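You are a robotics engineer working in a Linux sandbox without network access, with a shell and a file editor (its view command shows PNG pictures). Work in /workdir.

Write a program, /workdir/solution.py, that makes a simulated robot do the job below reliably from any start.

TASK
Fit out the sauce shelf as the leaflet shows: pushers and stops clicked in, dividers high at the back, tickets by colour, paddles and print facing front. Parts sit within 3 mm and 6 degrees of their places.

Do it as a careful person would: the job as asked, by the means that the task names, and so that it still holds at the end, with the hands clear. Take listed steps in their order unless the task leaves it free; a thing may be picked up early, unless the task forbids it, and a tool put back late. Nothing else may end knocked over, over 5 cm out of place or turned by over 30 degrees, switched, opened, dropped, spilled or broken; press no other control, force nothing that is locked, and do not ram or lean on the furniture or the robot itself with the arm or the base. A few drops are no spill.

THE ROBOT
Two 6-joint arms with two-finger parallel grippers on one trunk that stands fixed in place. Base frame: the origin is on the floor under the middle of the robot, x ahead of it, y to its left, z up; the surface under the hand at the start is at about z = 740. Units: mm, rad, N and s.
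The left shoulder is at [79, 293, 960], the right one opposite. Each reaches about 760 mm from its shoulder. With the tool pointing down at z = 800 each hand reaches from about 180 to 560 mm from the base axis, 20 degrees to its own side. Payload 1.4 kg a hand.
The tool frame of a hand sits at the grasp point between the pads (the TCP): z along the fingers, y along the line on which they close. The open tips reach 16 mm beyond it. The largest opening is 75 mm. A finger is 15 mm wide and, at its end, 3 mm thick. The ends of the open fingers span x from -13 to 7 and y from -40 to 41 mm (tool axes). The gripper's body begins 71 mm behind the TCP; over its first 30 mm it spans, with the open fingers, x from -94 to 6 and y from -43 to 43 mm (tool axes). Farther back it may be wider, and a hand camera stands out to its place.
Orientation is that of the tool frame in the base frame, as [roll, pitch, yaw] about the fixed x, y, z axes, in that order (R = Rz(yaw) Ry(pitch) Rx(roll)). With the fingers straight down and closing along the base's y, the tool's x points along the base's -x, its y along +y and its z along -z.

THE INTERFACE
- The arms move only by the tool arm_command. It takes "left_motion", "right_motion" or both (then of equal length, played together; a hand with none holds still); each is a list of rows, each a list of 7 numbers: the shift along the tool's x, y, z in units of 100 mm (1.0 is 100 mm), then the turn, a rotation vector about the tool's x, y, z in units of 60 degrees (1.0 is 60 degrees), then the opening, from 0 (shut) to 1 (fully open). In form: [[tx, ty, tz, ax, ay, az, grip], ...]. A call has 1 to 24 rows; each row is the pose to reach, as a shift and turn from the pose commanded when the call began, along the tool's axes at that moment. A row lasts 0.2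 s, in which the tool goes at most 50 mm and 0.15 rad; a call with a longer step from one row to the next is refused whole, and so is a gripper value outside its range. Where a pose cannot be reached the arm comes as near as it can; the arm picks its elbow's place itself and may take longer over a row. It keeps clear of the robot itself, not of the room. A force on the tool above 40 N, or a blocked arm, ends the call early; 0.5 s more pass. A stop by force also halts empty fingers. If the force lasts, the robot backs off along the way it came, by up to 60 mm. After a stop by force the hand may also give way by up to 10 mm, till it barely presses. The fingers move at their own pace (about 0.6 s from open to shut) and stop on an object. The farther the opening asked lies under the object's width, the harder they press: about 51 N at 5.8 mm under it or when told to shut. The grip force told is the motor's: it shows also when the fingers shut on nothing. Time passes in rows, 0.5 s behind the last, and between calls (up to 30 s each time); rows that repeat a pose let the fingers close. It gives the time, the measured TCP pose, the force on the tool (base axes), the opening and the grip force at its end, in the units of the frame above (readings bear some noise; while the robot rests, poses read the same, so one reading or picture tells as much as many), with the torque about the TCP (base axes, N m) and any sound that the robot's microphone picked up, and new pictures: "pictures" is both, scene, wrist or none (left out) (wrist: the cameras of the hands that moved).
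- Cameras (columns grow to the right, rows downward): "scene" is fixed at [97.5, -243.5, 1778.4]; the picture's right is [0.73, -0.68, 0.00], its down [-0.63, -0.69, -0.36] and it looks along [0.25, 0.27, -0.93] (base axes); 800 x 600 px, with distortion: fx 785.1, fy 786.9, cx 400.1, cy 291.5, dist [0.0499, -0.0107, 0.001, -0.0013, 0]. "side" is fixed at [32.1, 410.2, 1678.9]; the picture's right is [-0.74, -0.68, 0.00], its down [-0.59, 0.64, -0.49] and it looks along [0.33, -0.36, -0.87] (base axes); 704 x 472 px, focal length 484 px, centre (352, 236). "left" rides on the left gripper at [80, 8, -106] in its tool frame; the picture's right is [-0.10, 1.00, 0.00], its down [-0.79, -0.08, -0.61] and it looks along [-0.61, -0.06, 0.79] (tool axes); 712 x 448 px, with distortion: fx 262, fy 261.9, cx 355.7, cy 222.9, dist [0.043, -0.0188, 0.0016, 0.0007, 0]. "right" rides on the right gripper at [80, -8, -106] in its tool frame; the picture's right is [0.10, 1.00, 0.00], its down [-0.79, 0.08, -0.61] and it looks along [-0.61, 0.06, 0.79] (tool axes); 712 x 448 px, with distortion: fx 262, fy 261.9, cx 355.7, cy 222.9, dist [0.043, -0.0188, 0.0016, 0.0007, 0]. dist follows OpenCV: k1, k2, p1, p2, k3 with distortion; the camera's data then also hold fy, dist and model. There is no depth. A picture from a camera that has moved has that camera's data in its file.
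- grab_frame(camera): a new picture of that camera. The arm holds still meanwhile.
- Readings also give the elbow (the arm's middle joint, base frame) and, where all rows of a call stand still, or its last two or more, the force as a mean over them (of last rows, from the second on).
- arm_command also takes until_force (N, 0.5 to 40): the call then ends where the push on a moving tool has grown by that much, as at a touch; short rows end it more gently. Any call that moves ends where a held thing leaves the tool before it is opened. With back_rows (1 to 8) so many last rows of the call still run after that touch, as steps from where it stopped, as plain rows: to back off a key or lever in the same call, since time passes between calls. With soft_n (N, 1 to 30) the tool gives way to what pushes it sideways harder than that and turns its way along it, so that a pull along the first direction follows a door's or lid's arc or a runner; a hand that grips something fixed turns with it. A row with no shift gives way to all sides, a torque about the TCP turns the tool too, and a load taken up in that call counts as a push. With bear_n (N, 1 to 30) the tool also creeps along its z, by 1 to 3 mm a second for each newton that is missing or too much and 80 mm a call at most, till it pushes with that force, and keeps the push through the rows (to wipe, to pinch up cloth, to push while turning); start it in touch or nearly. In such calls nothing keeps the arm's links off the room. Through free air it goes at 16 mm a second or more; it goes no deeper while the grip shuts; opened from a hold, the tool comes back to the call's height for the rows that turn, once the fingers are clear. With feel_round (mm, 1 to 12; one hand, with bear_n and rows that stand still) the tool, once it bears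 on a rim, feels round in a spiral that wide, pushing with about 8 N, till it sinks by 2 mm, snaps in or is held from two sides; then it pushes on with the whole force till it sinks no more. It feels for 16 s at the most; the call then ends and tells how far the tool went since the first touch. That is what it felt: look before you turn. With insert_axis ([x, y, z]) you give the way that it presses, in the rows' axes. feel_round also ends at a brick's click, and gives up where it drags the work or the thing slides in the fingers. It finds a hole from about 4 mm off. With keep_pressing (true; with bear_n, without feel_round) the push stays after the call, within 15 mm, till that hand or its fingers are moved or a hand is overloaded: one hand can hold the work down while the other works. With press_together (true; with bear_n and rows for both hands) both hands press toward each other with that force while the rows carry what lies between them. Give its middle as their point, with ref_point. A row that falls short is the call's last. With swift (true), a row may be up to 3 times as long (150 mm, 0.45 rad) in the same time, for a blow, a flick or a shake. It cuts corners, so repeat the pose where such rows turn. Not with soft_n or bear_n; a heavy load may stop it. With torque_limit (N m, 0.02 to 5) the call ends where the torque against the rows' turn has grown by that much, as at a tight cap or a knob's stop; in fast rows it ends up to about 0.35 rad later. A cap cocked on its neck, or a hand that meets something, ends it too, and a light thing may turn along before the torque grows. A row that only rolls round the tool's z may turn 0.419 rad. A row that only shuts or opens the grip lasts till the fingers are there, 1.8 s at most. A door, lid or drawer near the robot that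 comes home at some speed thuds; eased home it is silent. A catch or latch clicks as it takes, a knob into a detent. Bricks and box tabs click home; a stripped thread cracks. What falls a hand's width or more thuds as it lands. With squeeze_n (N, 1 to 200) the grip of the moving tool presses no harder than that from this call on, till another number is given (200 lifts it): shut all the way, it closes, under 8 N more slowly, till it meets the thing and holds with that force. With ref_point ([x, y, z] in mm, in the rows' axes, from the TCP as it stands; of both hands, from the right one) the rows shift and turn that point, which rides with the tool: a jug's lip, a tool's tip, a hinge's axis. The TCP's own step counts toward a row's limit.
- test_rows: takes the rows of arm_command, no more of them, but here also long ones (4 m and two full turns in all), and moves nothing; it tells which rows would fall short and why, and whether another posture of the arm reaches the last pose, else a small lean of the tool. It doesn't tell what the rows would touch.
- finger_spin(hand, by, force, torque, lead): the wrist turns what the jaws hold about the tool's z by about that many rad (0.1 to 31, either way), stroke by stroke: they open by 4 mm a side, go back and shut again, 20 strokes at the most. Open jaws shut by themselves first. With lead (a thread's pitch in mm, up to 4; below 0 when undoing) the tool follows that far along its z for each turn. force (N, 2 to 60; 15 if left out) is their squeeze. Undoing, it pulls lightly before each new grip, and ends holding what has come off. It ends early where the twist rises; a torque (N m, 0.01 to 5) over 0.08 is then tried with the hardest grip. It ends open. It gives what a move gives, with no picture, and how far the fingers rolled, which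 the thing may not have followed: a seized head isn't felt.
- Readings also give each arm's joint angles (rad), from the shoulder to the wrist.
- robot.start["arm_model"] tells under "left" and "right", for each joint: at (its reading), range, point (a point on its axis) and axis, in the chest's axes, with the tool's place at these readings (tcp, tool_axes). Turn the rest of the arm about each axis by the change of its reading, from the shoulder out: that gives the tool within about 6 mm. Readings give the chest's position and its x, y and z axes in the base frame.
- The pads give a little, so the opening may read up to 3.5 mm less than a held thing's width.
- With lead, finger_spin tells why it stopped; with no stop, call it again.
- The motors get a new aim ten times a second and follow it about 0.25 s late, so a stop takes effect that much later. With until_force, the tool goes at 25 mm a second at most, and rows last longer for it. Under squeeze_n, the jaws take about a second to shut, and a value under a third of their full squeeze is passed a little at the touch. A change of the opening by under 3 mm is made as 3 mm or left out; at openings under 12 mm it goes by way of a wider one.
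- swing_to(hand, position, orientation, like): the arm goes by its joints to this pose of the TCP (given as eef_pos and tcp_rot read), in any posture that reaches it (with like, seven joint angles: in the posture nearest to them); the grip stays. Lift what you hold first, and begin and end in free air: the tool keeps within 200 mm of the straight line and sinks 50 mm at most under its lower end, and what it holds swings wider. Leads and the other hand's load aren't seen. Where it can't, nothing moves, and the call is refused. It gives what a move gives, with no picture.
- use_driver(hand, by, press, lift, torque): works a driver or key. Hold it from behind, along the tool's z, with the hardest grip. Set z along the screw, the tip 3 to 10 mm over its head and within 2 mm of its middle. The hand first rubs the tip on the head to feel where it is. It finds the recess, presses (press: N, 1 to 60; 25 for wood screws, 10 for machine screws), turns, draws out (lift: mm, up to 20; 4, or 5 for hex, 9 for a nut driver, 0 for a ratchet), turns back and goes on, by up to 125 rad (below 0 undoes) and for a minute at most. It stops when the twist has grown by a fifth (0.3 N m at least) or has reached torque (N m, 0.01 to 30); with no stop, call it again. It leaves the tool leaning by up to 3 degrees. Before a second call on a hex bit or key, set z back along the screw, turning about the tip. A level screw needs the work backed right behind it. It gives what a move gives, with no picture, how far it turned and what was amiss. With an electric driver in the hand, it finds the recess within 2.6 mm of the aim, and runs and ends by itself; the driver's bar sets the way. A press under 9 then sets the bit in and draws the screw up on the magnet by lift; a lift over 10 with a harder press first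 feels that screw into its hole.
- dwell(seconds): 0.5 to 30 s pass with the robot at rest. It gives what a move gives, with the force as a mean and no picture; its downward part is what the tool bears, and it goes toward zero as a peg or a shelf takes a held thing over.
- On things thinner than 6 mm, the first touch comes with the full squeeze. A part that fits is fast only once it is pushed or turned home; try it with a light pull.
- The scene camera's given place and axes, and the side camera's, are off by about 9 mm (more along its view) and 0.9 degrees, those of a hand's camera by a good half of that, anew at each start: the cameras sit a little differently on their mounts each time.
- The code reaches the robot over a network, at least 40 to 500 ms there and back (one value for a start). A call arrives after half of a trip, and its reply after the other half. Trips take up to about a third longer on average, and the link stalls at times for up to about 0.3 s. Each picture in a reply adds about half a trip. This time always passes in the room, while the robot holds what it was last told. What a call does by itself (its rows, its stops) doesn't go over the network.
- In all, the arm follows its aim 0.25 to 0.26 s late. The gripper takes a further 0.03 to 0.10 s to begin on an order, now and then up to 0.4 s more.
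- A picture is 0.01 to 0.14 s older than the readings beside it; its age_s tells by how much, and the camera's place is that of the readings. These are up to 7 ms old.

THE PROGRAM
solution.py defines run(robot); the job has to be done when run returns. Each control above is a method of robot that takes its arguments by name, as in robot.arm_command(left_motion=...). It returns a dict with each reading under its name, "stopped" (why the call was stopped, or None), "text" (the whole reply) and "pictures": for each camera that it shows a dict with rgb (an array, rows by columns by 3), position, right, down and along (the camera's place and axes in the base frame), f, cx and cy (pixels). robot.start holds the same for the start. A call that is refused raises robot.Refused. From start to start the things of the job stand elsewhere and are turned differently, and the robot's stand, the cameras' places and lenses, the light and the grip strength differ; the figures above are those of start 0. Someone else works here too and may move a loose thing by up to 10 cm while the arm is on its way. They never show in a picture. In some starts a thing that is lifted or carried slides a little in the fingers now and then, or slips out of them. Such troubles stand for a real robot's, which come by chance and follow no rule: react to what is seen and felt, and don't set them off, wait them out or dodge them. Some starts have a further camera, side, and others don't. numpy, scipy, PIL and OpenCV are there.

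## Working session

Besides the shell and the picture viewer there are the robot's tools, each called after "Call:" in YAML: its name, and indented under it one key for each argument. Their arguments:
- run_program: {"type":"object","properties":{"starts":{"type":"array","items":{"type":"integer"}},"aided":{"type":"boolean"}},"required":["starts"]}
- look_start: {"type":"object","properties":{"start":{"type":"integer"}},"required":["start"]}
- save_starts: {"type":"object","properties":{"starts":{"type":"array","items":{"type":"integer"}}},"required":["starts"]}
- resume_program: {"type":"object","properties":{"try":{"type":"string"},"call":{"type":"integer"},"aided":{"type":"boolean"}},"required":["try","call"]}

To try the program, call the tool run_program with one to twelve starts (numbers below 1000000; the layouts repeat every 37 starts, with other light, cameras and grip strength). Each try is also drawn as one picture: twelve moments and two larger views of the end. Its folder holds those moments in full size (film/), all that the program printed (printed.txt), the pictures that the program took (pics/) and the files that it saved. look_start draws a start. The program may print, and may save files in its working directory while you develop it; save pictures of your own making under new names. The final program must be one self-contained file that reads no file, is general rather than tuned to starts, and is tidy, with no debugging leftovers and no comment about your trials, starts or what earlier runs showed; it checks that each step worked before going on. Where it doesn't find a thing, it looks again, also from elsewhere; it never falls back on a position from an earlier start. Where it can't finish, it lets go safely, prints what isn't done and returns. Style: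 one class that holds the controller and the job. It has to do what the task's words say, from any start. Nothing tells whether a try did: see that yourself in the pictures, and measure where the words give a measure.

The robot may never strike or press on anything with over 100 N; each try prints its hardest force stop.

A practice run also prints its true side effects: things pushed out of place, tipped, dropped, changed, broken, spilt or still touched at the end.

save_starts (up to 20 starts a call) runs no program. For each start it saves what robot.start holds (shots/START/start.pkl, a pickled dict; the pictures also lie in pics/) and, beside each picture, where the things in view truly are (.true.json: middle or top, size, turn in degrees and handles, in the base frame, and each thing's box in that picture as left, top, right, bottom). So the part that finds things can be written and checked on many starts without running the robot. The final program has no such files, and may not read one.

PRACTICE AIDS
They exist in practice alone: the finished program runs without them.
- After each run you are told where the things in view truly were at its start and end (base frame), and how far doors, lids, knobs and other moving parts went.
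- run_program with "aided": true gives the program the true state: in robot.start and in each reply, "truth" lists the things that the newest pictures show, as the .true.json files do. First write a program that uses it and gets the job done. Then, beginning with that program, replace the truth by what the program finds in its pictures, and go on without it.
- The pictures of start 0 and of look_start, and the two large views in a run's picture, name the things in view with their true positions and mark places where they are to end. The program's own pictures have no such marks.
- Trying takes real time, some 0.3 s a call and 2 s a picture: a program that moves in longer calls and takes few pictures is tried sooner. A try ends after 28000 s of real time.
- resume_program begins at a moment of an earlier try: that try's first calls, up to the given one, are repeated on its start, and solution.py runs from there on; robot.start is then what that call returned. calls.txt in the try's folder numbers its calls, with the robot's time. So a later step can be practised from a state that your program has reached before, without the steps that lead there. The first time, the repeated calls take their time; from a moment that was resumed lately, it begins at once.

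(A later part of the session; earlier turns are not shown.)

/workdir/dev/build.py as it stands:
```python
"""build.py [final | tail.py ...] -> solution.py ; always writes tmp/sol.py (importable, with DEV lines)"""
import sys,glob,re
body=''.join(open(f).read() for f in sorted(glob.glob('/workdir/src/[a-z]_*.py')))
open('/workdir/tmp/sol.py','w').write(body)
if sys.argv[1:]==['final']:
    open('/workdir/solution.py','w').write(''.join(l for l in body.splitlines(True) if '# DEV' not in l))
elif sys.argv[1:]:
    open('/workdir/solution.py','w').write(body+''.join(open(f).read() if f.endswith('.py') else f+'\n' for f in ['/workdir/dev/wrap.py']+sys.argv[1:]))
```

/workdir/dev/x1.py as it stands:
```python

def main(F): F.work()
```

```bash
cd /workdir && export OMP_NUM_THREADS=1; n=$(grep -n "no header" tmp/keep/067_start7404/log.txt | head -1 | cut -d: -f1); sed -n "$((n-6)),$((n+30))p" tmp/keep/067_start7404/log.txt | cut -c1-150; grep "slide\|move " tmp/keep/067_start7404/log.txt | cut -c1-120; grep "slide" tmp/keep/06[46]_start7404/log.txt | cut -c1-120 | head -12; python dev/show.py 067_start7410 full 227 232 237 253
```

```text
[217]   fit rack1 OK  sh 1.00 n 62 blur 1.5 chi 0 [-0.16 -0.01 -0.15  0.    0.04 -0.02]
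[217]   fit rack0 OK  sh 0.97 n 78 blur 0.8 chi 1 [-0.24  0.08 -0.58  0.08  0.04 -0.02]
[217]   fit shelf0 OK  sh 0.95 n 898 blur 0.4 chi 1 [ 0.09 -0.15  0.05  0.01  0.01  0.02]
[217]   fit ticket0 OK  sh 1.00 n 71 blur 2.8 chi 0 [ 0.03  0.1  -0.2  -0.22 -0.26 -0.14]
[217] sits ticket0 [-0.03  0.13 -0.2 ] [-0.21 -0.26 -0.13]
[217] MARK 3
[217] MISHAP there is no header that a hand can bring to its place
[223] MARK 3
[227]   fit rack1 OK  sh 1.00 n 133 blur 1.5 chi 2 [ 1.69  1.34  0.38  0.19 -0.21  0.07]
[227]   fit shelf0 OK  sh 0.90 n 299 blur 0.3 chi 2 [ 0.04 -0.1   0.31 -0.05 -0.11  0.06]
[227]   fit header0 OK  sh 0.99 n 217 blur 6.5 chi 1 [ 0.63 -0.46 -2.1  -0.12 -1.32  0.03]
[230]   fit rack1 OK  sh 1.00 n 91 blur 1.4 chi 0 [ 0.58  0.57  0.35  0.05 -0.08  0.02]
[230]   fit shelf0 OK  sh 0.91 n 410 blur 0.5 chi 1 [-0.31 -0.02  0.07  0.05 -0.05 -0.04]
[230]   fit header0 OK  sh 0.89 n 254 blur 1.8 chi 2 [-0.16  0.2   1.33  0.02  1.04 -0.09]
[233]   fit rack1 OK  sh 1.00 n 98 blur 1.8 chi 1 [ 0.32  0.03 -0.2  -0.05 -0.03  0.11]
[233]   fit header0 OK  sh 1.00 n 246 blur 0.5 chi 4 [-0.24  0.37  0.54  0.09  0.11 -0.07]
[233] MISHAP there is no header that a hand can bring to its place
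[239] MARK 3
[243]   fit rack1 OK  sh 1.00 n 135 blur 1.3 chi 1 [ 1.22  0.89  0.01  0.14 -0.16  0.05]
[243]   fit shelf0 OK  sh 0.93 n 282 blur 0.3 chi 1 [ 0.12 -0.04 -0.12  0.04 -0.06  0.02]
[243]   fit header0 OK  sh 0.98 n 220 blur 6.3 chi 1 [ 0.85 -0.2  -2.55 -0.06 -2.08  0.1 ]
[246]   fit rack1 OK  sh 0.99 n 93 blur 1.3 chi 0 [ 0.18 -0.17  0.31 -0.02 -0.03 -0.04]
[246]   fit shelf0 OK  sh 0.91 n 419 blur 0.5 chi 1 [-0.01 -0.04 -0.14  0.08 -0.01 -0.07]
[246]   fit header0 OK  sh 0.82 n 252 blur 2.3 chi 3 [-0.72  0.22  2.17 -0.03  2.04  0.07]
[249]   fit rack1 OK  sh 1.00 n 98 blur 1.7 chi 0 [ 0.22 -0.33 -0.19 -0.06 -0.01 -0.01]
[249]   fit header0 OK  sh 1.00 n 245 blur 0.5 chi 5 [-0.28  0.21  0.55  0.08  0.11 -0.12]
[249] MISHAP there is no header that a hand can bring to its place
[255] MARK 3
[259]   fit rack1 OK  sh 1.00 n 133 blur 1.3 chi 1 [ 0.81  0.81  0.06  0.1  -0.12 -0.  ]
[259]   fit shelf0 OK  sh 0.89 n 290 blur 0.3 chi 1 [-0.03 -0.05  0.19 -0.   -0.08  0.02]
[259]   fit header0 OK  sh 0.99 n 212 blur 6.3 chi 1 [ 0.74 -0.27 -2.02  0.06 -1.59 -0.09]
[262]   fit rack1 OK  sh 1.00 n 93 blur 1.3 chi 0 [ 0.37 -0.07  0.32 -0.02 -0.07 -0.05]
[262]   fit shelf0 OK  sh 0.89 n 422 blur 0.5 chi 1 [-0.26 -0.04  0.06  0.   -0.04 -0.08]
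[262]   fit header0 OK  sh 0.85 n 254 blur 2.2 chi 2 [-0.55  0.12  1.68 -0.09  1.48  0.08]
[265]   fit rack1 OK  sh 1.00 n 98 blur 1.7 chi 1 [-0.16 -0.04 -0.4  -0.04  0.05  0.05]
[265]   fit header0 OK  sh 1.00 n 249 blur 0.5 chi 4 [-0.26  0.31  0.45  0.11  0.11 -0.09]
[265] MISHAP there is no header that a hand can bring to its place
[45] move stop0 right cost 5.40 [-3.92  0.   43.62] [ 0.38  0.   -0.92] to [-79.  88.  10.] [1. 0. 0.] True
[77] move divider0 left cost 4.70 [ 6.08  0.   51.62] [ 0.38  0.   -0.92] to [  0. 132.  11.] [1. 0. 0.] True
[130] move ticket0 right cost 6.29 [-5.92  0.   34.62] [ 0.38  0.   -0.92] to [-106.   88.   10.] [1. 0. 0.] True
[163] move ticket0 right cost 16.96 [-15.68   7.18  18.  ] [ 0.91 -0.41  0.  ] to other hand False
[178] move over left cost 12.89 [-5.92  0.   34.62] [ 0.38  0.   -0.92] at [404.92  83.41 947.56] [ 0.37  0.5  -0.78] [-
tmp/keep/064_start7404/log.txt:[79] slide -3.29 8.16 [-3.29 -0.18 -0.01  0.    0.   -0.14] [0.15 1.02 0.29]
tmp/keep/064_start7404/log.txt:[82] slide -9.06 8.99 [-9.06 -0.26 -0.01  0.   -0.   -0.29] [-0.2   1.    1.15]
tmp/keep/064_start7404/log.txt:[85] slide -16.13 9.65 [-16.13  -0.68  -0.01   0.01  -0.01  -0.38] [-0.56  0.91  2.24]
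tmp/keep/064_start7404/log.txt:[88] slide -24.65 10.11 [-24.65  -0.82  -0.02   0.02  -0.    -0.36] [-0.86  0.97  3.17]
tmp/keep/064_start7404/log.txt:[91] slide -30.84 10.89 [-30.84  -0.75  -0.02   0.02  -0.    -0.46] [-1.12  1.22  3.73]
tmp/keep/064_start7404/log.txt:[94] slide -36.65 11.71 [-36.64  -0.82  -0.02   0.02  -0.01  -0.4 ] [-1.27  1.38  4.2 ]
tmp/keep/064_start7404/log.txt:[97] slide -42.90 12.48 [-42.89  -0.94  -0.02   0.03  -0.01  -0.46] [-1.32  1.59  4.33]
tmp/keep/064_start7404/log.txt:[100] slide -52.06 12.86 [-52.06  -1.02  -0.01   0.04  -0.02  -0.6 ] [-1.29  2.09  4.35]
tmp/keep/064_start7404/log.txt:[867] slide 4.98 7.94 [ 5.02 -1.13  0.   -0.    0.   -0.33] [1.35 2.21 2.14]
tmp/keep/064_start7404/log.txt:[870] slide 9.44 8.94 [ 9.48 -1.08  0.01 -0.01  0.   -0.17] [1.28 1.79 2.73]
tmp/keep/064_start7404/log.txt:[873] slide 20.51 9.07 [20.54 -0.6   0.01 -0.01 -0.   -0.2 ] [0.93 2.25 4.02]
tmp/keep/064_start7404/log.txt:[876] slide 32.88 9.02 [32.9  -0.16  0.03 -0.01  0.   -0.18] [0.88 2.57 5.17]
```

View /workdir/tmp/a.png

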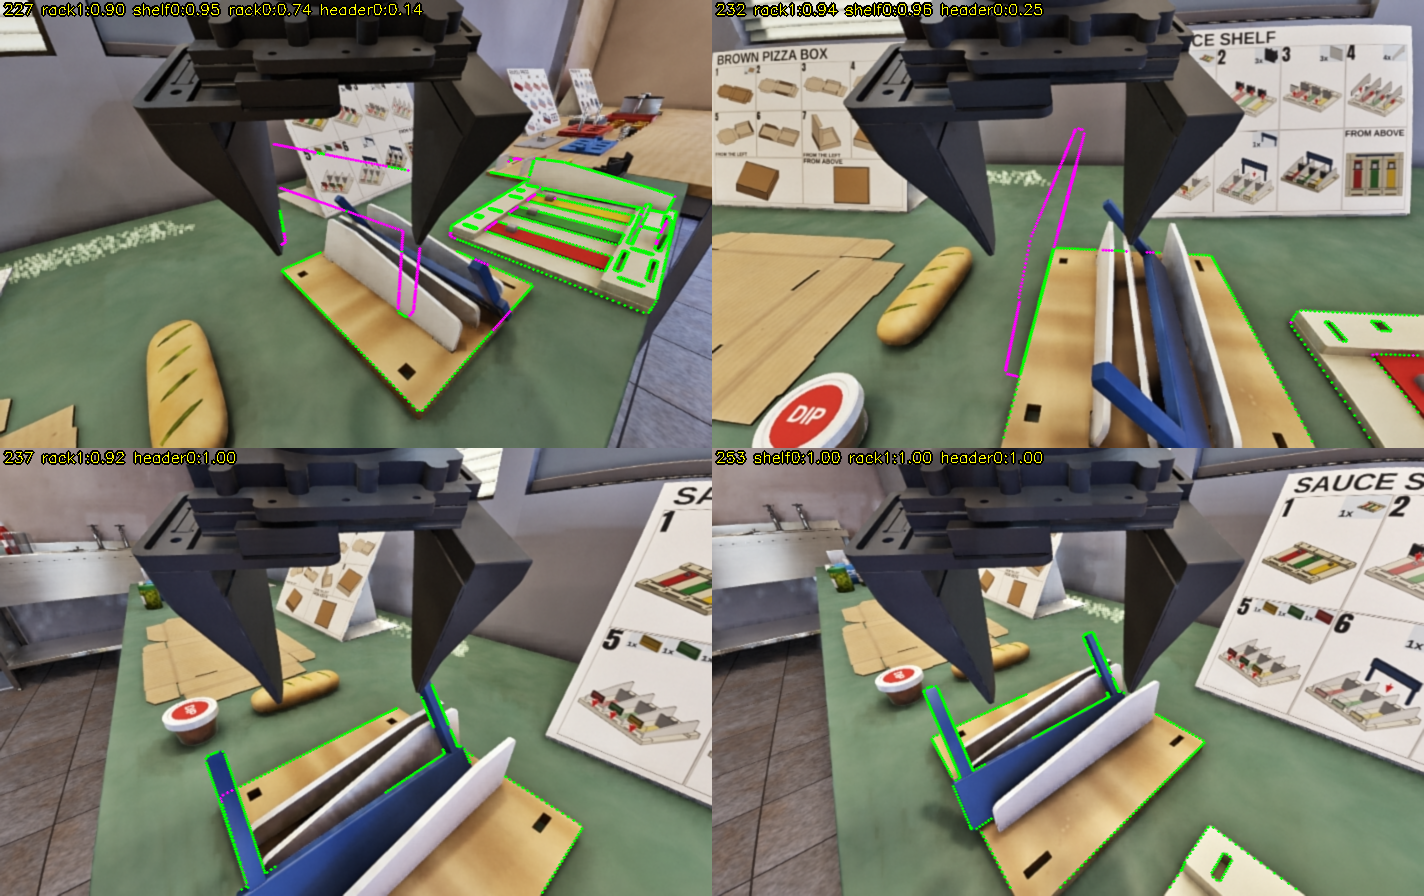

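```bash
cd /workdir && python dev/build.py dev/x1.py && rm -rf tmp/src_068 && cp -r src tmp/src_068
```

```text
(no output)
```

Call:
run_program:
  starts: [7426,11100,11101,11102,11103,11105,11107,11109,11113,11114,11115,11117]

```text
start 7426: the program ran to its end; ended at 858 s after 635 calls; force stops 0; side effects: none; picture: runs/068_start7426/film.png
truly, at the start (base frame, mm): lane divider middle [500.0, 181.0, 775.0], turned -90.0 degrees; lane divider middle [500.0, 223.0, 775.0], turned -90.0 degrees; lane divider middle [500.0, 265.0, 775.0], turned -90.0 degrees; lane divider middle [500.0, 307.0, 775.0], turned -90.0 degrees; marinara ticket middle [565.0, -383.0, 758.0], turned -90.0 degrees; pesto ticket middle [625.0, -383.0, 758.0], turned -90.0 degrees; alfredo ticket middle [505.0, -383.0, 758.0], turned -90.0 degrees; header sign middle [500.0, 353.0, 800.0], turned 0.0 degrees; pusher middle [343.0, -255.0, 769.0], turned -62.0 degrees; front stop middle [505.0, -287.0, 766.0], turned -90.0 degrees; pusher middle [432.0, -275.0, 769.0], turned -118.0 degrees; front stop middle [565.0, -287.0, 766.0], turned -90.0 degrees; pusher middle [357.0, -401.0, 769.0], turned -75.0 degrees; front stop middle [625.0, -287.0, 766.0], turned -90.0 degrees; sealed dip cup middle [385.0, 498.0, 760.0], turned -90.0 degrees; frozen spinach stromboli middle [525.0, 498.0, 756.0], turned -93.0 degrees
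truly, at the end (base frame, mm): lane divider middle [508.0, -172.0, 785.0], turned -90.0 degrees; lane divider middle [507.0, -84.0, 785.0], turned -90.0 degrees; lane divider middle [507.0, 4.0, 785.0], turned -90.0 degrees; lane divider middle [507.0, 92.0, 785.0], turned -90.0 degrees; marinara ticket middle [401.0, 47.0, 768.0], turned -90.0 degrees; pesto ticket middle [401.0, -40.0, 768.0], turned -90.0 degrees; alfredo ticket middle [401.0, -128.0, 768.0], turned -90.0 degrees; header sign middle [608.0, -40.0, 810.0], turned -90.0 degrees; pusher middle [553.0, -40.0, 783.0], turned -90.0 degrees; front stop middle [428.0, 48.0, 776.0], turned -90.0 degrees; pusher middle [553.0, 48.0, 783.0], turned -90.0 degrees; front stop middle [429.0, -40.0, 776.0], turned -90.0 degrees; pusher middle [553.0, -128.0, 783.0], turned -90.0 degrees; front stop middle [429.0, -128.0, 776.0], turned -90.0 degrees; sealed dip cup middle [385.0, 498.0, 760.0], turned -90.0 degrees; brown pizza box left front ear middle [354.0, 648.0, 741.0], turned to 0.0 degrees (shut 90.0, open 0.0)
truly, parts that move: brown pizza box left front ear turns from 90 (shut) to 0 (open) degrees: 0 at the start, 0 to 0 on the way, 0 at the end
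calls 635 robot t 857.9 real 1034 in calls 912

start 11100: the program ran to its end; ended at 1244 s after 691 calls; force stops 0; side effects: none; picture: runs/068_start11100/film.png
truly, at the start (base frame, mm): lane divider middle [400.0, 281.0, 775.0], turned -90.0 degrees; lane divider middle [400.0, 323.0, 775.0], turned -90.0 degrees; lane divider middle [400.0, 365.0, 775.0], turned -90.0 degrees; lane divider middle [400.0, 407.0, 775.0], turned -90.0 degrees; marinara ticket middle [465.0, -283.0, 758.0], turned -90.0 degrees; pesto ticket middle [525.0, -283.0, 758.0], turned -90.0 degrees; alfredo ticket middle [405.0, -283.0, 758.0], turned -90.0 degrees; header sign middle [400.0, 453.0, 800.0], turned 0.0 degrees; pusher middle [301.0, -149.0, 769.0], turned -97.0 degrees; front stop middle [405.0, -187.0, 766.0], turned -90.0 degrees; pusher middle [259.0, -238.0, 769.0], turned -63.0 degrees; front stop middle [465.0, -187.0, 766.0], turned -90.0 degrees; pusher middle [307.0, -332.0, 759.0], turned -147.0 degrees; front stop middle [525.0, -187.0, 766.0], turned -90.0 degrees; sauce shelf middle [410.0, 60.0, 752.0], turned -90.0 degrees; punch carrier middle [445.0, -685.0, 751.0], turned -90.0 degrees
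truly, at the end (base frame, mm): lane divider middle [449.0, -72.0, 785.0], turned -90.0 degrees; lane divider middle [447.0, 16.0, 785.0], turned -89.0 degrees; lane divider middle [447.0, 104.0, 785.0], turned -90.0 degrees; lane divider middle [447.0, 192.0, 785.0], turned -90.0 degrees; marinara ticket middle [341.0, 148.0, 768.0], turned -90.0 degrees; pesto ticket middle [341.0, 59.0, 768.0], turned -90.0 degrees; alfredo ticket middle [342.0, -29.0, 768.0], turned -90.0 degrees; header sign middle [548.0, 61.0, 810.0], turned -90.0 degrees; pusher middle [493.0, 148.0, 783.0], turned -89.0 degrees; front stop middle [369.0, 59.0, 776.0], turned -90.0 degrees; pusher middle [493.0, 60.0, 783.0], turned -90.0 degrees; front stop middle [368.0, 147.0, 776.0], turned -90.0 degrees; pusher middle [494.0, -28.0, 783.0], turned -90.0 degrees; front stop middle [369.0, -29.0, 776.0], turned -90.0 degrees; sealed dip cup middle [285.0, 598.0, 760.0], turned -90.0 degrees; frozen spinach stromboli middle [425.0, 598.0, 756.0], turned -93.0 degrees
Mishap: the pusher isn't where it was
calls 691 robot t 1244.2 real 1294 in calls 1089

start 11101: the program ran to its end; ended at 1067 s after 721 calls; force stops 0; side effects: none; picture: runs/068_start11101/film.png
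truly, at the start (base frame, mm): lane divider middle [500.0, 281.0, 775.0], turned -90.0 degrees; lane divider middle [500.0, 323.0, 775.0], turned -90.0 degrees; lane divider middle [500.0, 365.0, 775.0], turned -90.0 degrees; lane divider middle [500.0, 407.0, 775.0], turned -90.0 degrees; marinara ticket middle [565.0, -283.0, 758.0], turned -90.0 degrees; pesto ticket middle [625.0, -283.0, 758.0], turned -90.0 degrees; alfredo ticket middle [505.0, -283.0, 758.0], turned -90.0 degrees; header sign middle [500.0, 453.0, 800.0], turned 0.0 degrees; pusher middle [386.0, -157.0, 759.0], turned 121.0 degrees; front stop middle [505.0, -187.0, 766.0], turned -90.0 degrees; pusher middle [372.0, -251.0, 769.0], turned -88.0 degrees; front stop middle [565.0, -187.0, 766.0], turned -90.0 degrees; pusher middle [403.0, -326.0, 769.0], turned -110.0 degrees; front stop middle [625.0, -187.0, 766.0], turned -90.0 degrees; sauce shelf middle [510.0, 60.0, 752.0], turned -90.0 degrees; punch carrier middle [545.0, -685.0, 751.0], turned -90.0 degrees
truly, at the end (base frame, mm): lane divider middle [506.0, -73.0, 785.0], turned -90.0 degrees; lane divider middle [505.0, 14.0, 785.0], turned -90.0 degrees; lane divider middle [505.0, 102.0, 785.0], turned -90.0 degrees; lane divider middle [504.0, 191.0, 785.0], turned -90.0 degrees; marinara ticket middle [398.0, 146.0, 768.0], turned -90.0 degrees; pesto ticket middle [399.0, 58.0, 768.0], turned -90.0 degrees; alfredo ticket middle [400.0, -30.0, 768.0], turned -90.0 degrees; header sign middle [606.0, 59.0, 810.0], turned -90.0 degrees; pusher middle [552.0, -29.0, 783.0], turned -90.0 degrees; front stop middle [426.0, 146.0, 776.0], turned -90.0 degrees; pusher middle [550.0, 147.0, 783.0], turned -90.0 degrees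; front stop middle [426.0, 58.0, 776.0], turned -90.0 degrees; pusher middle [551.0, 59.0, 783.0], turned -90.0 degrees; front stop middle [427.0, -30.0, 776.0], turned -90.0 degrees; sealed dip cup middle [385.0, 598.0, 760.0], turned -90.0 degrees; frozen spinach stromboli middle [525.0, 598.0, 756.0], turned -93.0 degrees
truly, parts that move: brown pizza box left front ear turns from 90 (shut) to 0 (open) degrees: 0 at the start, 0 to 0 on the way, 0 at the end
calls 721 robot t 1067.2 real 1268 in calls 1101

start 11102: the program ran to its end; ended at 1153 s after 626 calls; force stops 0; side effects: none; picture: runs/068_start11102/film.png
truly, at the start (base frame, mm): lane divider middle [450.0, 331.0, 775.0], turned -90.0 degrees; lane divider middle [450.0, 373.0, 775.0], turned -90.0 degrees; lane divider middle [450.0, 415.0, 775.0], turned -90.0 degrees; lane divider middle [450.0, 457.0, 775.0], turned -90.0 degrees; marinara ticket middle [515.0, -233.0, 758.0], turned -90.0 degrees; pesto ticket middle [575.0, -233.0, 758.0], turned -90.0 degrees; alfredo ticket middle [455.0, -233.0, 758.0], turned -90.0 degrees; header sign middle [450.0, 503.0, 800.0], turned 0.0 degrees; pusher middle [288.0, -72.0, 769.0], turned -71.0 degrees; front stop middle [455.0, -137.0, 766.0], turned -90.0 degrees; pusher middle [298.0, -174.0, 769.0], turned -70.0 degrees; front stop middle [515.0, -137.0, 766.0], turned -90.0 degrees; pusher middle [379.0, -219.0, 769.0], turned -63.0 degrees; front stop middle [575.0, -137.0, 766.0], turned -90.0 degrees; sauce shelf middle [460.0, 110.0, 752.0], turned -90.0 degrees; punch carrier middle [495.0, -635.0, 751.0], turned -90.0 degrees
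truly, at the end (base frame, mm): lane divider middle [445.0, -22.0, 785.0], turned -89.0 degrees; lane divider middle [444.0, 65.0, 785.0], turned -89.0 degrees; lane divider middle [443.0, 153.0, 785.0], turned -89.0 degrees; lane divider middle [443.0, 242.0, 785.0], turned -89.0 degrees; marinara ticket middle [337.0, 196.0, 768.0], turned -90.0 degrees; pesto ticket middle [337.0, 108.0, 768.0], turned -89.0 degrees; alfredo ticket middle [338.0, 20.0, 768.0], turned -89.0 degrees; header sign middle [544.0, 111.0, 810.0], turned -89.0 degrees; pusher middle [488.0, 198.0, 783.0], turned -90.0 degrees; front stop middle [364.0, 197.0, 776.0], turned -89.0 degrees; pusher middle [490.0, 22.0, 783.0], turned -89.0 degrees; front stop middle [365.0, 109.0, 776.0], turned -90.0 degrees; pusher middle [489.0, 110.0, 783.0], turned -89.0 degrees; front stop middle [366.0, 21.0, 776.0], turned -90.0 degrees; sealed dip cup middle [335.0, 648.0, 760.0], turned -90.0 degrees; frozen spinach stromboli middle [475.0, 648.0, 756.0], turned -93.0 degrees
calls 626 robot t 1153.2 real 1247 in calls 1067

start 11103: the program ran to its end; ended at 1066 s after 729 calls; force stops 0; side effects: none; picture: runs/068_start11103/film.png
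truly, at the start (base frame, mm): lane divider middle [500.0, 281.0, 775.0], turned -90.0 degrees; lane divider middle [500.0, 323.0, 775.0], turned -90.0 degrees; lane divider middle [500.0, 365.0, 775.0], turned -90.0 degrees; lane divider middle [500.0, 407.0, 775.0], turned -90.0 degrees; marinara ticket middle [565.0, -283.0, 758.0], turned -90.0 degrees; pesto ticket middle [625.0, -283.0, 758.0], turned -90.0 degrees; alfredo ticket middle [505.0, -283.0, 758.0], turned -90.0 degrees; header sign middle [500.0, 453.0, 800.0], turned 0.0 degrees; pusher middle [424.0, -159.0, 759.0], turned 161.0 degrees; front stop middle [505.0, -187.0, 766.0], turned -90.0 degrees; pusher middle [417.0, -240.0, 769.0], turned -99.0 degrees; front stop middle [565.0, -187.0, 766.0], turned -90.0 degrees; pusher middle [380.0, -331.0, 769.0], turned -110.0 degrees; front stop middle [625.0, -187.0, 766.0], turned -90.0 degrees; sauce shelf middle [510.0, 60.0, 752.0], turned -90.0 degrees; punch carrier middle [545.0, -685.0, 751.0], turned -90.0 degrees
truly, at the end (base frame, mm): lane divider middle [503.0, -74.0, 785.0], turned -90.0 degrees; lane divider middle [502.0, 14.0, 785.0], turned -90.0 degrees; lane divider middle [502.0, 102.0, 785.0], turned -89.0 degrees; lane divider middle [501.0, 189.0, 785.0], turned -90.0 degrees; marinara ticket middle [395.0, 145.0, 768.0], turned -90.0 degrees; pesto ticket middle [396.0, 57.0, 768.0], turned -90.0 degrees; alfredo ticket middle [396.0, -31.0, 768.0], turned -90.0 degrees; header sign middle [603.0, 58.0, 810.0], turned -90.0 degrees; pusher middle [548.0, -30.0, 783.0], turned -90.0 degrees; front stop middle [423.0, 145.0, 776.0], turned -90.0 degrees; pusher middle [547.0, 146.0, 783.0], turned -90.0 degrees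; front stop middle [423.0, 57.0, 776.0], turned -90.0 degrees; pusher middle [548.0, 58.0, 783.0], turned -89.0 degrees; front stop middle [424.0, -31.0, 776.0], turned -90.0 degrees; sealed dip cup middle [385.0, 598.0, 760.0], turned -90.0 degrees; brown pizza box left front ear middle [354.0, 748.0, 741.0], turned to 0.0 degrees (shut 90.0, open 0.0)
truly, parts that move: brown pizza box left front ear turns from 90 (shut) to 0 (open) degrees: 0 at the start, 0 to 0 on the way, 0 at the end
Mishap: the pusher isn't where it was
calls 729 robot t 1066.3 real 1287 in calls 1073

start 11105: the program ran to its end; ended at 971 s after 695 calls; force stops 0; side effects: none; picture: runs/068_start11105/film.png
truly, at the start (base frame, mm): lane divider middle [550.0, 231.0, 775.0], turned -90.0 degrees; lane divider middle [550.0, 273.0, 775.0], turned -90.0 degrees; lane divider middle [550.0, 315.0, 775.0], turned -90.0 degrees; lane divider middle [550.0, 357.0, 775.0], turned -90.0 degrees; marinara ticket middle [615.0, -333.0, 758.0], turned -90.0 degrees; pesto ticket middle [675.0, -333.0, 758.0], turned -90.0 degrees; alfredo ticket middle [555.0, -333.0, 758.0], turned -90.0 degrees; header sign middle [550.0, 403.0, 800.0], turned 0.0 degrees; pusher middle [414.0, -197.0, 769.0], turned -105.0 degrees; front stop middle [555.0, -237.0, 766.0], turned -90.0 degrees; pusher middle [485.0, -198.0, 769.0], turned -72.0 degrees; front stop middle [615.0, -237.0, 766.0], turned -90.0 degrees; pusher middle [488.0, -335.0, 769.0], turned -91.0 degrees; front stop middle [675.0, -237.0, 766.0], turned -90.0 degrees; sealed dip cup middle [435.0, 548.0, 760.0], turned -90.0 degrees; brown pizza box left front ear middle [404.0, 698.0, 741.0], turned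 to 0.0 degrees (shut 90.0, open 0.0)
truly, at the end (base frame, mm): lane divider middle [552.0, -123.0, 785.0], turned -89.0 degrees; lane divider middle [551.0, -35.0, 785.0], turned -89.0 degrees; lane divider middle [551.0, 52.0, 785.0], turned -89.0 degrees; lane divider middle [550.0, 140.0, 785.0], turned -89.0 degrees; marinara ticket middle [444.0, 95.0, 768.0], turned -90.0 degrees; pesto ticket middle [445.0, 7.0, 768.0], turned -89.0 degrees; alfredo ticket middle [446.0, -81.0, 768.0], turned -89.0 degrees; header sign middle [652.0, 9.0, 810.0], turned -89.0 degrees; pusher middle [597.0, 9.0, 783.0], turned -90.0 degrees; front stop middle [472.0, 95.0, 776.0], turned -89.0 degrees; pusher middle [596.0, 97.0, 783.0], turned -90.0 degrees; front stop middle [472.0, 7.0, 776.0], turned -89.0 degrees; pusher middle [598.0, -79.0, 783.0], turned -89.0 degrees; front stop middle [473.0, -81.0, 776.0], turned -89.0 degrees; sealed dip cup middle [435.0, 548.0, 760.0], turned -90.0 degrees; brown pizza box inner wall middle [530.0, 645.0, 741.0], turned to 0.0 degrees (shut 90.0, open 0.0)
truly, parts that move: brown pizza box left front ear turns from 90 (shut) to 0 (open) degrees: 0 at the start, 0 to 0 on the way, 0 at the end; brown pizza box inner wall turns from 90 (shut) to 0 (open) degrees: 0 at the start, 0 to 0 on the way, 0 at the end
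calls 695 robot t 971.0 real 1225 in calls 1067

start 11107: the program ran to its end; ended at 1093 s after 649 calls; force stops 0; side effects: none; picture: runs/068_start11107/film.png
truly, at the start (base frame, mm): lane divider middle [500.0, 281.0, 775.0], turned -90.0 degrees; lane divider middle [500.0, 323.0, 775.0], turned -90.0 degrees; lane divider middle [500.0, 365.0, 775.0], turned -90.0 degrees; lane divider middle [500.0, 407.0, 775.0], turned -90.0 degrees; marinara ticket middle [565.0, -283.0, 758.0], turned -90.0 degrees; pesto ticket middle [625.0, -283.0, 758.0], turned -90.0 degrees; alfredo ticket middle [505.0, -283.0, 758.0], turned -90.0 degrees; header sign middle [500.0, 453.0, 800.0], turned 0.0 degrees; pusher middle [375.0, -144.0, 769.0], turned -79.0 degrees; front stop middle [505.0, -187.0, 766.0], turned -90.0 degrees; pusher middle [357.0, -228.0, 759.0], turned 179.0 degrees; front stop middle [565.0, -187.0, 766.0], turned -90.0 degrees; pusher middle [358.0, -324.0, 769.0], turned -117.0 degrees; front stop middle [625.0, -187.0, 766.0], turned -90.0 degrees; sealed dip cup middle [385.0, 598.0, 760.0], turned -90.0 degrees; punch carrier middle [545.0, -685.0, 751.0], turned -90.0 degrees
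truly, at the end (base frame, mm): lane divider middle [506.0, -72.0, 785.0], turned -88.0 degrees; lane divider middle [503.0, 16.0, 785.0], turned -88.0 degrees; lane divider middle [501.0, 104.0, 785.0], turned -88.0 degrees; lane divider middle [499.0, 192.0, 785.0], turned -88.0 degrees; marinara ticket middle [394.0, 145.0, 768.0], turned -88.0 degrees; pesto ticket middle [396.0, 57.0, 768.0], turned -88.0 degrees; alfredo ticket middle [399.0, -31.0, 768.0], turned -88.0 degrees; header sign middle [603.0, 63.0, 810.0], turned -88.0 degrees; pusher middle [546.0, 149.0, 783.0], turned -88.0 degrees; front stop middle [421.0, 146.0, 776.0], turned -89.0 degrees; pusher middle [550.0, -27.0, 783.0], turned -88.0 degrees; front stop middle [424.0, 58.0, 776.0], turned -89.0 degrees; pusher middle [548.0, 61.0, 783.0], turned -88.0 degrees; front stop middle [426.0, -30.0, 776.0], turned -88.0 degrees; sealed dip cup middle [385.0, 598.0, 760.0], turned -90.0 degrees; frozen spinach stromboli middle [525.0, 598.0, 756.0], turned -93.0 degrees
truly, parts that move: brown pizza box left front ear turns from 90 (shut) to 0 (open) degrees: 0 at the start, 0 to 0 on the way, 0 at the end
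calls 649 robot t 1092.6 real 1234 in calls 1077

start 11109: the program ran to its end; ended at 995 s after 649 calls; force stops 0; side effects: none; picture: runs/068_start11109/film.png
truly, at the start (base frame, mm): lane divider middle [400.0, 281.0, 775.0], turned -90.0 degrees; lane divider middle [400.0, 323.0, 775.0], turned -90.0 degrees; lane divider middle [400.0, 365.0, 775.0], turned -90.0 degrees; lane divider middle [400.0, 407.0, 775.0], turned -90.0 degrees; marinara ticket middle [465.0, -283.0, 758.0], turned -90.0 degrees; pesto ticket middle [525.0, -283.0, 758.0], turned -90.0 degrees; alfredo ticket middle [405.0, -283.0, 758.0], turned -90.0 degrees; header sign middle [400.0, 453.0, 800.0], turned 0.0 degrees; pusher middle [297.0, -154.0, 769.0], turned -97.0 degrees; front stop middle [405.0, -187.0, 766.0], turned -90.0 degrees; pusher middle [297.0, -242.0, 769.0], turned -119.0 degrees; front stop middle [465.0, -187.0, 766.0], turned -90.0 degrees; pusher middle [274.0, -328.0, 759.0], turned 169.0 degrees; front stop middle [525.0, -187.0, 766.0], turned -90.0 degrees; sauce shelf middle [410.0, 60.0, 752.0], turned -90.0 degrees; punch carrier middle [445.0, -685.0, 751.0], turned -90.0 degrees
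truly, at the end (base frame, mm): lane divider middle [445.0, -71.0, 785.0], turned -89.0 degrees; lane divider middle [444.0, 17.0, 785.0], turned -89.0 degrees; lane divider middle [443.0, 105.0, 785.0], turned -89.0 degrees; lane divider middle [442.0, 192.0, 785.0], turned -89.0 degrees; marinara ticket middle [336.0, 148.0, 768.0], turned -90.0 degrees; pesto ticket middle [337.0, 59.0, 768.0], turned -89.0 degrees; alfredo ticket middle [338.0, -29.0, 768.0], turned -90.0 degrees; header sign middle [544.0, 62.0, 810.0], turned -89.0 degrees; pusher middle [488.0, 149.0, 783.0], turned -89.0 degrees; front stop middle [365.0, 60.0, 776.0], turned -89.0 degrees; pusher middle [489.0, 61.0, 783.0], turned -89.0 degrees; front stop middle [363.0, 148.0, 776.0], turned -89.0 degrees; pusher middle [490.0, -27.0, 783.0], turned -89.0 degrees; front stop middle [366.0, -28.0, 776.0], turned -90.0 degrees; sealed dip cup middle [285.0, 598.0, 760.0], turned -90.0 degrees; frozen spinach stromboli middle [425.0, 598.0, 756.0], turned -93.0 degrees
calls 649 robot t 994.7 real 1164 in calls 965

start 11113: the program ran to its end; ended at 1202 s after 667 calls; force stops 0; side effects: none; picture: runs/068_start11113/film.png
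truly, at the start (base frame, mm): lane divider middle [450.0, 331.0, 775.0], turned -90.0 degrees; lane divider middle [450.0, 373.0, 775.0], turned -90.0 degrees; lane divider middle [450.0, 415.0, 775.0], turned -90.0 degrees; lane divider middle [450.0, 457.0, 775.0], turned -90.0 degrees; marinara ticket middle [515.0, -233.0, 758.0], turned -90.0 degrees; pesto ticket middle [575.0, -233.0, 758.0], turned -90.0 degrees; alfredo ticket middle [455.0, -233.0, 758.0], turned -90.0 degrees; header sign middle [450.0, 503.0, 800.0], turned 0.0 degrees; pusher middle [375.0, -90.0, 769.0], turned -89.0 degrees; front stop middle [455.0, -137.0, 766.0], turned -90.0 degrees; pusher middle [321.0, -169.0, 759.0], turned -14.0 degrees; front stop middle [515.0, -137.0, 766.0], turned -90.0 degrees; pusher middle [336.0, -261.0, 759.0], turned 113.0 degrees; front stop middle [575.0, -137.0, 766.0], turned -90.0 degrees; sauce shelf middle [460.0, 110.0, 752.0], turned -90.0 degrees; punch carrier middle [495.0, -635.0, 751.0], turned -90.0 degrees
truly, at the end (base frame, mm): lane divider middle [460.0, -22.0, 785.0], turned -90.0 degrees; lane divider middle [459.0, 67.0, 785.0], turned -90.0 degrees; lane divider middle [459.0, 155.0, 785.0], turned -90.0 degrees; lane divider middle [459.0, 242.0, 785.0], turned -90.0 degrees; marinara ticket middle [353.0, 197.0, 768.0], turned -90.0 degrees; pesto ticket middle [354.0, 110.0, 768.0], turned -90.0 degrees; alfredo ticket middle [354.0, 22.0, 768.0], turned -90.0 degrees; header sign middle [561.0, 111.0, 810.0], turned -90.0 degrees; pusher middle [505.0, 198.0, 783.0], turned -90.0 degrees; front stop middle [381.0, 110.0, 776.0], turned -90.0 degrees; pusher middle [505.0, 110.0, 783.0], turned -90.0 degrees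; front stop middle [381.0, 198.0, 776.0], turned -90.0 degrees; pusher middle [505.0, 22.0, 783.0], turned -90.0 degrees; front stop middle [381.0, 22.0, 776.0], turned -90.0 degrees; sealed dip cup middle [335.0, 648.0, 760.0], turned -90.0 degrees; frozen spinach stromboli middle [475.0, 648.0, 756.0], turned -93.0 degrees
calls 667 robot t 1201.8 real 1239 in calls 1094

start 11114: the program ran to its end; ended at 818 s after 562 calls; force stops 0; side effects: none; picture: runs/068_start11114/film.png
truly, at the start (base frame, mm): lane divider middle [450.0, 181.0, 775.0], turned -90.0 degrees; lane divider middle [450.0, 223.0, 775.0], turned -90.0 degrees; lane divider middle [450.0, 265.0, 775.0], turned -90.0 degrees; lane divider middle [450.0, 307.0, 775.0], turned -90.0 degrees; marinara ticket middle [515.0, -383.0, 758.0], turned -90.0 degrees; pesto ticket middle [575.0, -383.0, 758.0], turned -90.0 degrees; alfredo ticket middle [455.0, -383.0, 758.0], turned -90.0 degrees; header sign middle [450.0, 353.0, 800.0], turned 0.0 degrees; pusher middle [332.0, -239.0, 769.0], turned -93.0 degrees; front stop middle [455.0, -287.0, 766.0], turned -90.0 degrees; pusher middle [376.0, -326.0, 769.0], turned -92.0 degrees; front stop middle [515.0, -287.0, 766.0], turned -90.0 degrees; pusher middle [319.0, -422.0, 769.0], turned -79.0 degrees; front stop middle [575.0, -287.0, 766.0], turned -90.0 degrees; sealed dip cup middle [335.0, 498.0, 760.0], turned -90.0 degrees; frozen spinach stromboli middle [475.0, 498.0, 756.0], turned -93.0 degrees
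truly, at the end (base frame, mm): lane divider middle [460.0, -172.0, 785.0], turned -90.0 degrees; lane divider middle [459.0, -84.0, 785.0], turned -90.0 degrees; lane divider middle [459.0, 4.0, 785.0], turned -90.0 degrees; lane divider middle [460.0, 92.0, 785.0], turned -90.0 degrees; marinara ticket middle [353.0, 47.0, 768.0], turned -90.0 degrees; pesto ticket middle [353.0, -41.0, 768.0], turned -90.0 degrees; alfredo ticket middle [354.0, -129.0, 768.0], turned -90.0 degrees; header sign middle [560.0, -40.0, 810.0], turned -90.0 degrees; pusher middle [505.0, -40.0, 783.0], turned -90.0 degrees; front stop middle [381.0, 48.0, 776.0], turned -90.0 degrees; pusher middle [505.0, 48.0, 783.0], turned -90.0 degrees; front stop middle [381.0, -40.0, 776.0], turned -90.0 degrees; pusher middle [505.0, -128.0, 783.0], turned -90.0 degrees; front stop middle [381.0, -128.0, 776.0], turned -90.0 degrees; sealed dip cup middle [335.0, 498.0, 760.0], turned -90.0 degrees; brown pizza box left front ear middle [304.0, 648.0, 741.0], turned to 0.0 degrees (shut 90.0, open 0.0)
truly, parts that move: brown pizza box left front ear turns from 90 (shut) to 0 (open) degrees: 0 at the start, 0 to 0 on the way, 0 at the end
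calls 562 robot t 818.3 real 1001 in calls 867

start 11115: the program ran to its end; ended at 947 s after 608 calls; force stops 0; side effects: none; picture: runs/068_start11115/film.png
truly, at the start (base frame, mm): lane divider middle [450.0, 181.0, 775.0], turned -90.0 degrees; lane divider middle [450.0, 223.0, 775.0], turned -90.0 degrees; lane divider middle [450.0, 265.0, 775.0], turned -90.0 degrees; lane divider middle [450.0, 307.0, 775.0], turned -90.0 degrees; marinara ticket middle [515.0, -383.0, 758.0], turned -90.0 degrees; pesto ticket middle [575.0, -383.0, 758.0], turned -90.0 degrees; alfredo ticket middle [455.0, -383.0, 758.0], turned -90.0 degrees; header sign middle [450.0, 353.0, 800.0], turned 0.0 degrees; pusher middle [388.0, -265.0, 769.0], turned -78.0 degrees; front stop middle [455.0, -287.0, 766.0], turned -90.0 degrees; pusher middle [303.0, -348.0, 769.0], turned -75.0 degrees; front stop middle [515.0, -287.0, 766.0], turned -90.0 degrees; pusher middle [347.0, -436.0, 759.0], turned -137.0 degrees; front stop middle [575.0, -287.0, 766.0], turned -90.0 degrees; sealed dip cup middle [335.0, 498.0, 760.0], turned -90.0 degrees; frozen spinach stromboli middle [475.0, 498.0, 756.0], turned -93.0 degrees
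truly, at the end (base frame, mm): lane divider middle [459.0, -172.0, 785.0], turned -90.0 degrees; lane divider middle [459.0, -84.0, 785.0], turned -90.0 degrees; lane divider middle [459.0, 4.0, 785.0], turned -90.0 degrees; lane divider middle [460.0, 92.0, 785.0], turned -90.0 degrees; marinara ticket middle [353.0, 48.0, 768.0], turned -90.0 degrees; pesto ticket middle [354.0, -39.0, 768.0], turned -90.0 degrees; alfredo ticket middle [353.0, -128.0, 768.0], turned -90.0 degrees; header sign middle [561.0, -40.0, 810.0], turned -90.0 degrees; pusher middle [505.0, 48.0, 783.0], turned -91.0 degrees; front stop middle [381.0, 48.0, 776.0], turned -90.0 degrees; pusher middle [505.0, -40.0, 783.0], turned -90.0 degrees; front stop middle [381.0, -40.0, 776.0], turned -90.0 degrees; pusher middle [505.0, -128.0, 783.0], turned -91.0 degrees; front stop middle [381.0, -128.0, 776.0], turned -90.0 degrees; sealed dip cup middle [335.0, 498.0, 760.0], turned -90.0 degrees; brown pizza box left front ear middle [304.0, 648.0, 741.0], turned to 0.0 degrees (shut 90.0, open 0.0)
truly, parts that move: brown pizza box left front ear turns from 90 (shut) to 0 (open) degrees: 0 at the start, 0 to 0 on the way, 0 at the end
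calls 608 robot t 947.2 real 1126 in calls 928

start 11117: the program ran to its end; ended at 971 s after 587 calls; force stops 0; side effects: none; picture: runs/068_start11117/film.png
truly, at the start (base frame, mm): lane divider middle [450.0, 131.0, 775.0], turned -90.0 degrees; lane divider middle [450.0, 173.0, 775.0], turned -90.0 degrees; lane divider middle [450.0, 215.0, 775.0], turned -90.0 degrees; lane divider middle [450.0, 257.0, 775.0], turned -90.0 degrees; marinara ticket middle [515.0, -433.0, 758.0], turned -90.0 degrees; pesto ticket middle [575.0, -433.0, 758.0], turned -90.0 degrees; alfredo ticket middle [455.0, -433.0, 758.0], turned -90.0 degrees; header sign middle [450.0, 303.0, 800.0], turned 0.0 degrees; pusher middle [295.0, -256.0, 769.0], turned -86.0 degrees; front stop middle [455.0, -337.0, 766.0], turned -90.0 degrees; pusher middle [311.0, -347.0, 769.0], turned -67.0 degrees; front stop middle [515.0, -337.0, 766.0], turned -90.0 degrees; pusher middle [347.0, -471.0, 769.0], turned -110.0 degrees; front stop middle [575.0, -337.0, 766.0], turned -90.0 degrees; sealed dip cup middle [335.0, 448.0, 760.0], turned -90.0 degrees; frozen spinach stromboli middle [475.0, 448.0, 756.0], turned -93.0 degrees
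truly, at the end (base frame, mm): lane divider middle [459.0, -222.0, 785.0], turned -90.0 degrees; lane divider middle [459.0, -133.0, 785.0], turned -90.0 degrees; lane divider middle [459.0, -45.0, 785.0], turned -90.0 degrees; lane divider middle [459.0, 42.0, 785.0], turned -90.0 degrees; marinara ticket middle [353.0, -2.0, 768.0], turned -91.0 degrees; pesto ticket middle [353.0, -90.0, 768.0], turned -90.0 degrees; alfredo ticket middle [353.0, -178.0, 768.0], turned -90.0 degrees; header sign middle [561.0, -90.0, 810.0], turned -90.0 degrees; pusher middle [504.0, -178.0, 783.0], turned -90.0 degrees; front stop middle [380.0, -2.0, 776.0], turned -90.0 degrees; pusher middle [505.0, -90.0, 783.0], turned -91.0 degrees; front stop middle [380.0, -90.0, 776.0], turned -90.0 degrees; pusher middle [505.0, -2.0, 783.0], turned -91.0 degrees; front stop middle [380.0, -178.0, 776.0], turned -90.0 degrees; sealed dip cup middle [335.0, 448.0, 760.0], turned -90.0 degrees; brown pizza box left front ear middle [304.0, 598.0, 741.0], turned to 0.0 degrees (shut 90.0, open 0.0)
truly, parts that move: brown pizza box left front ear turns from 90 (shut) to 0 (open) degrees: 0 at the start, 0 to 0 on the way, 0 at the end
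calls 587 robot t 971.0 real 1165 in calls 971
```

```bash
cd /workdir && export OMP_NUM_THREADS=1 && diff -rq src tmp/src_068; python dev/build.py final && wc -l solution.py && awk 'length>120' solution.py | head; grep -n "DEV\|note(" solution.py | head; python -c "import solution; print('ok')"; python -m pyflakes solution.py 2>&1 | head; grep -n -i "open(\|truth\|trial\|start [0-9]\|run [0-9]\|imwrite\|pickle" solution.py
```

```text
1877 solution.py
ok
python3.13: No module named pyflakes
```

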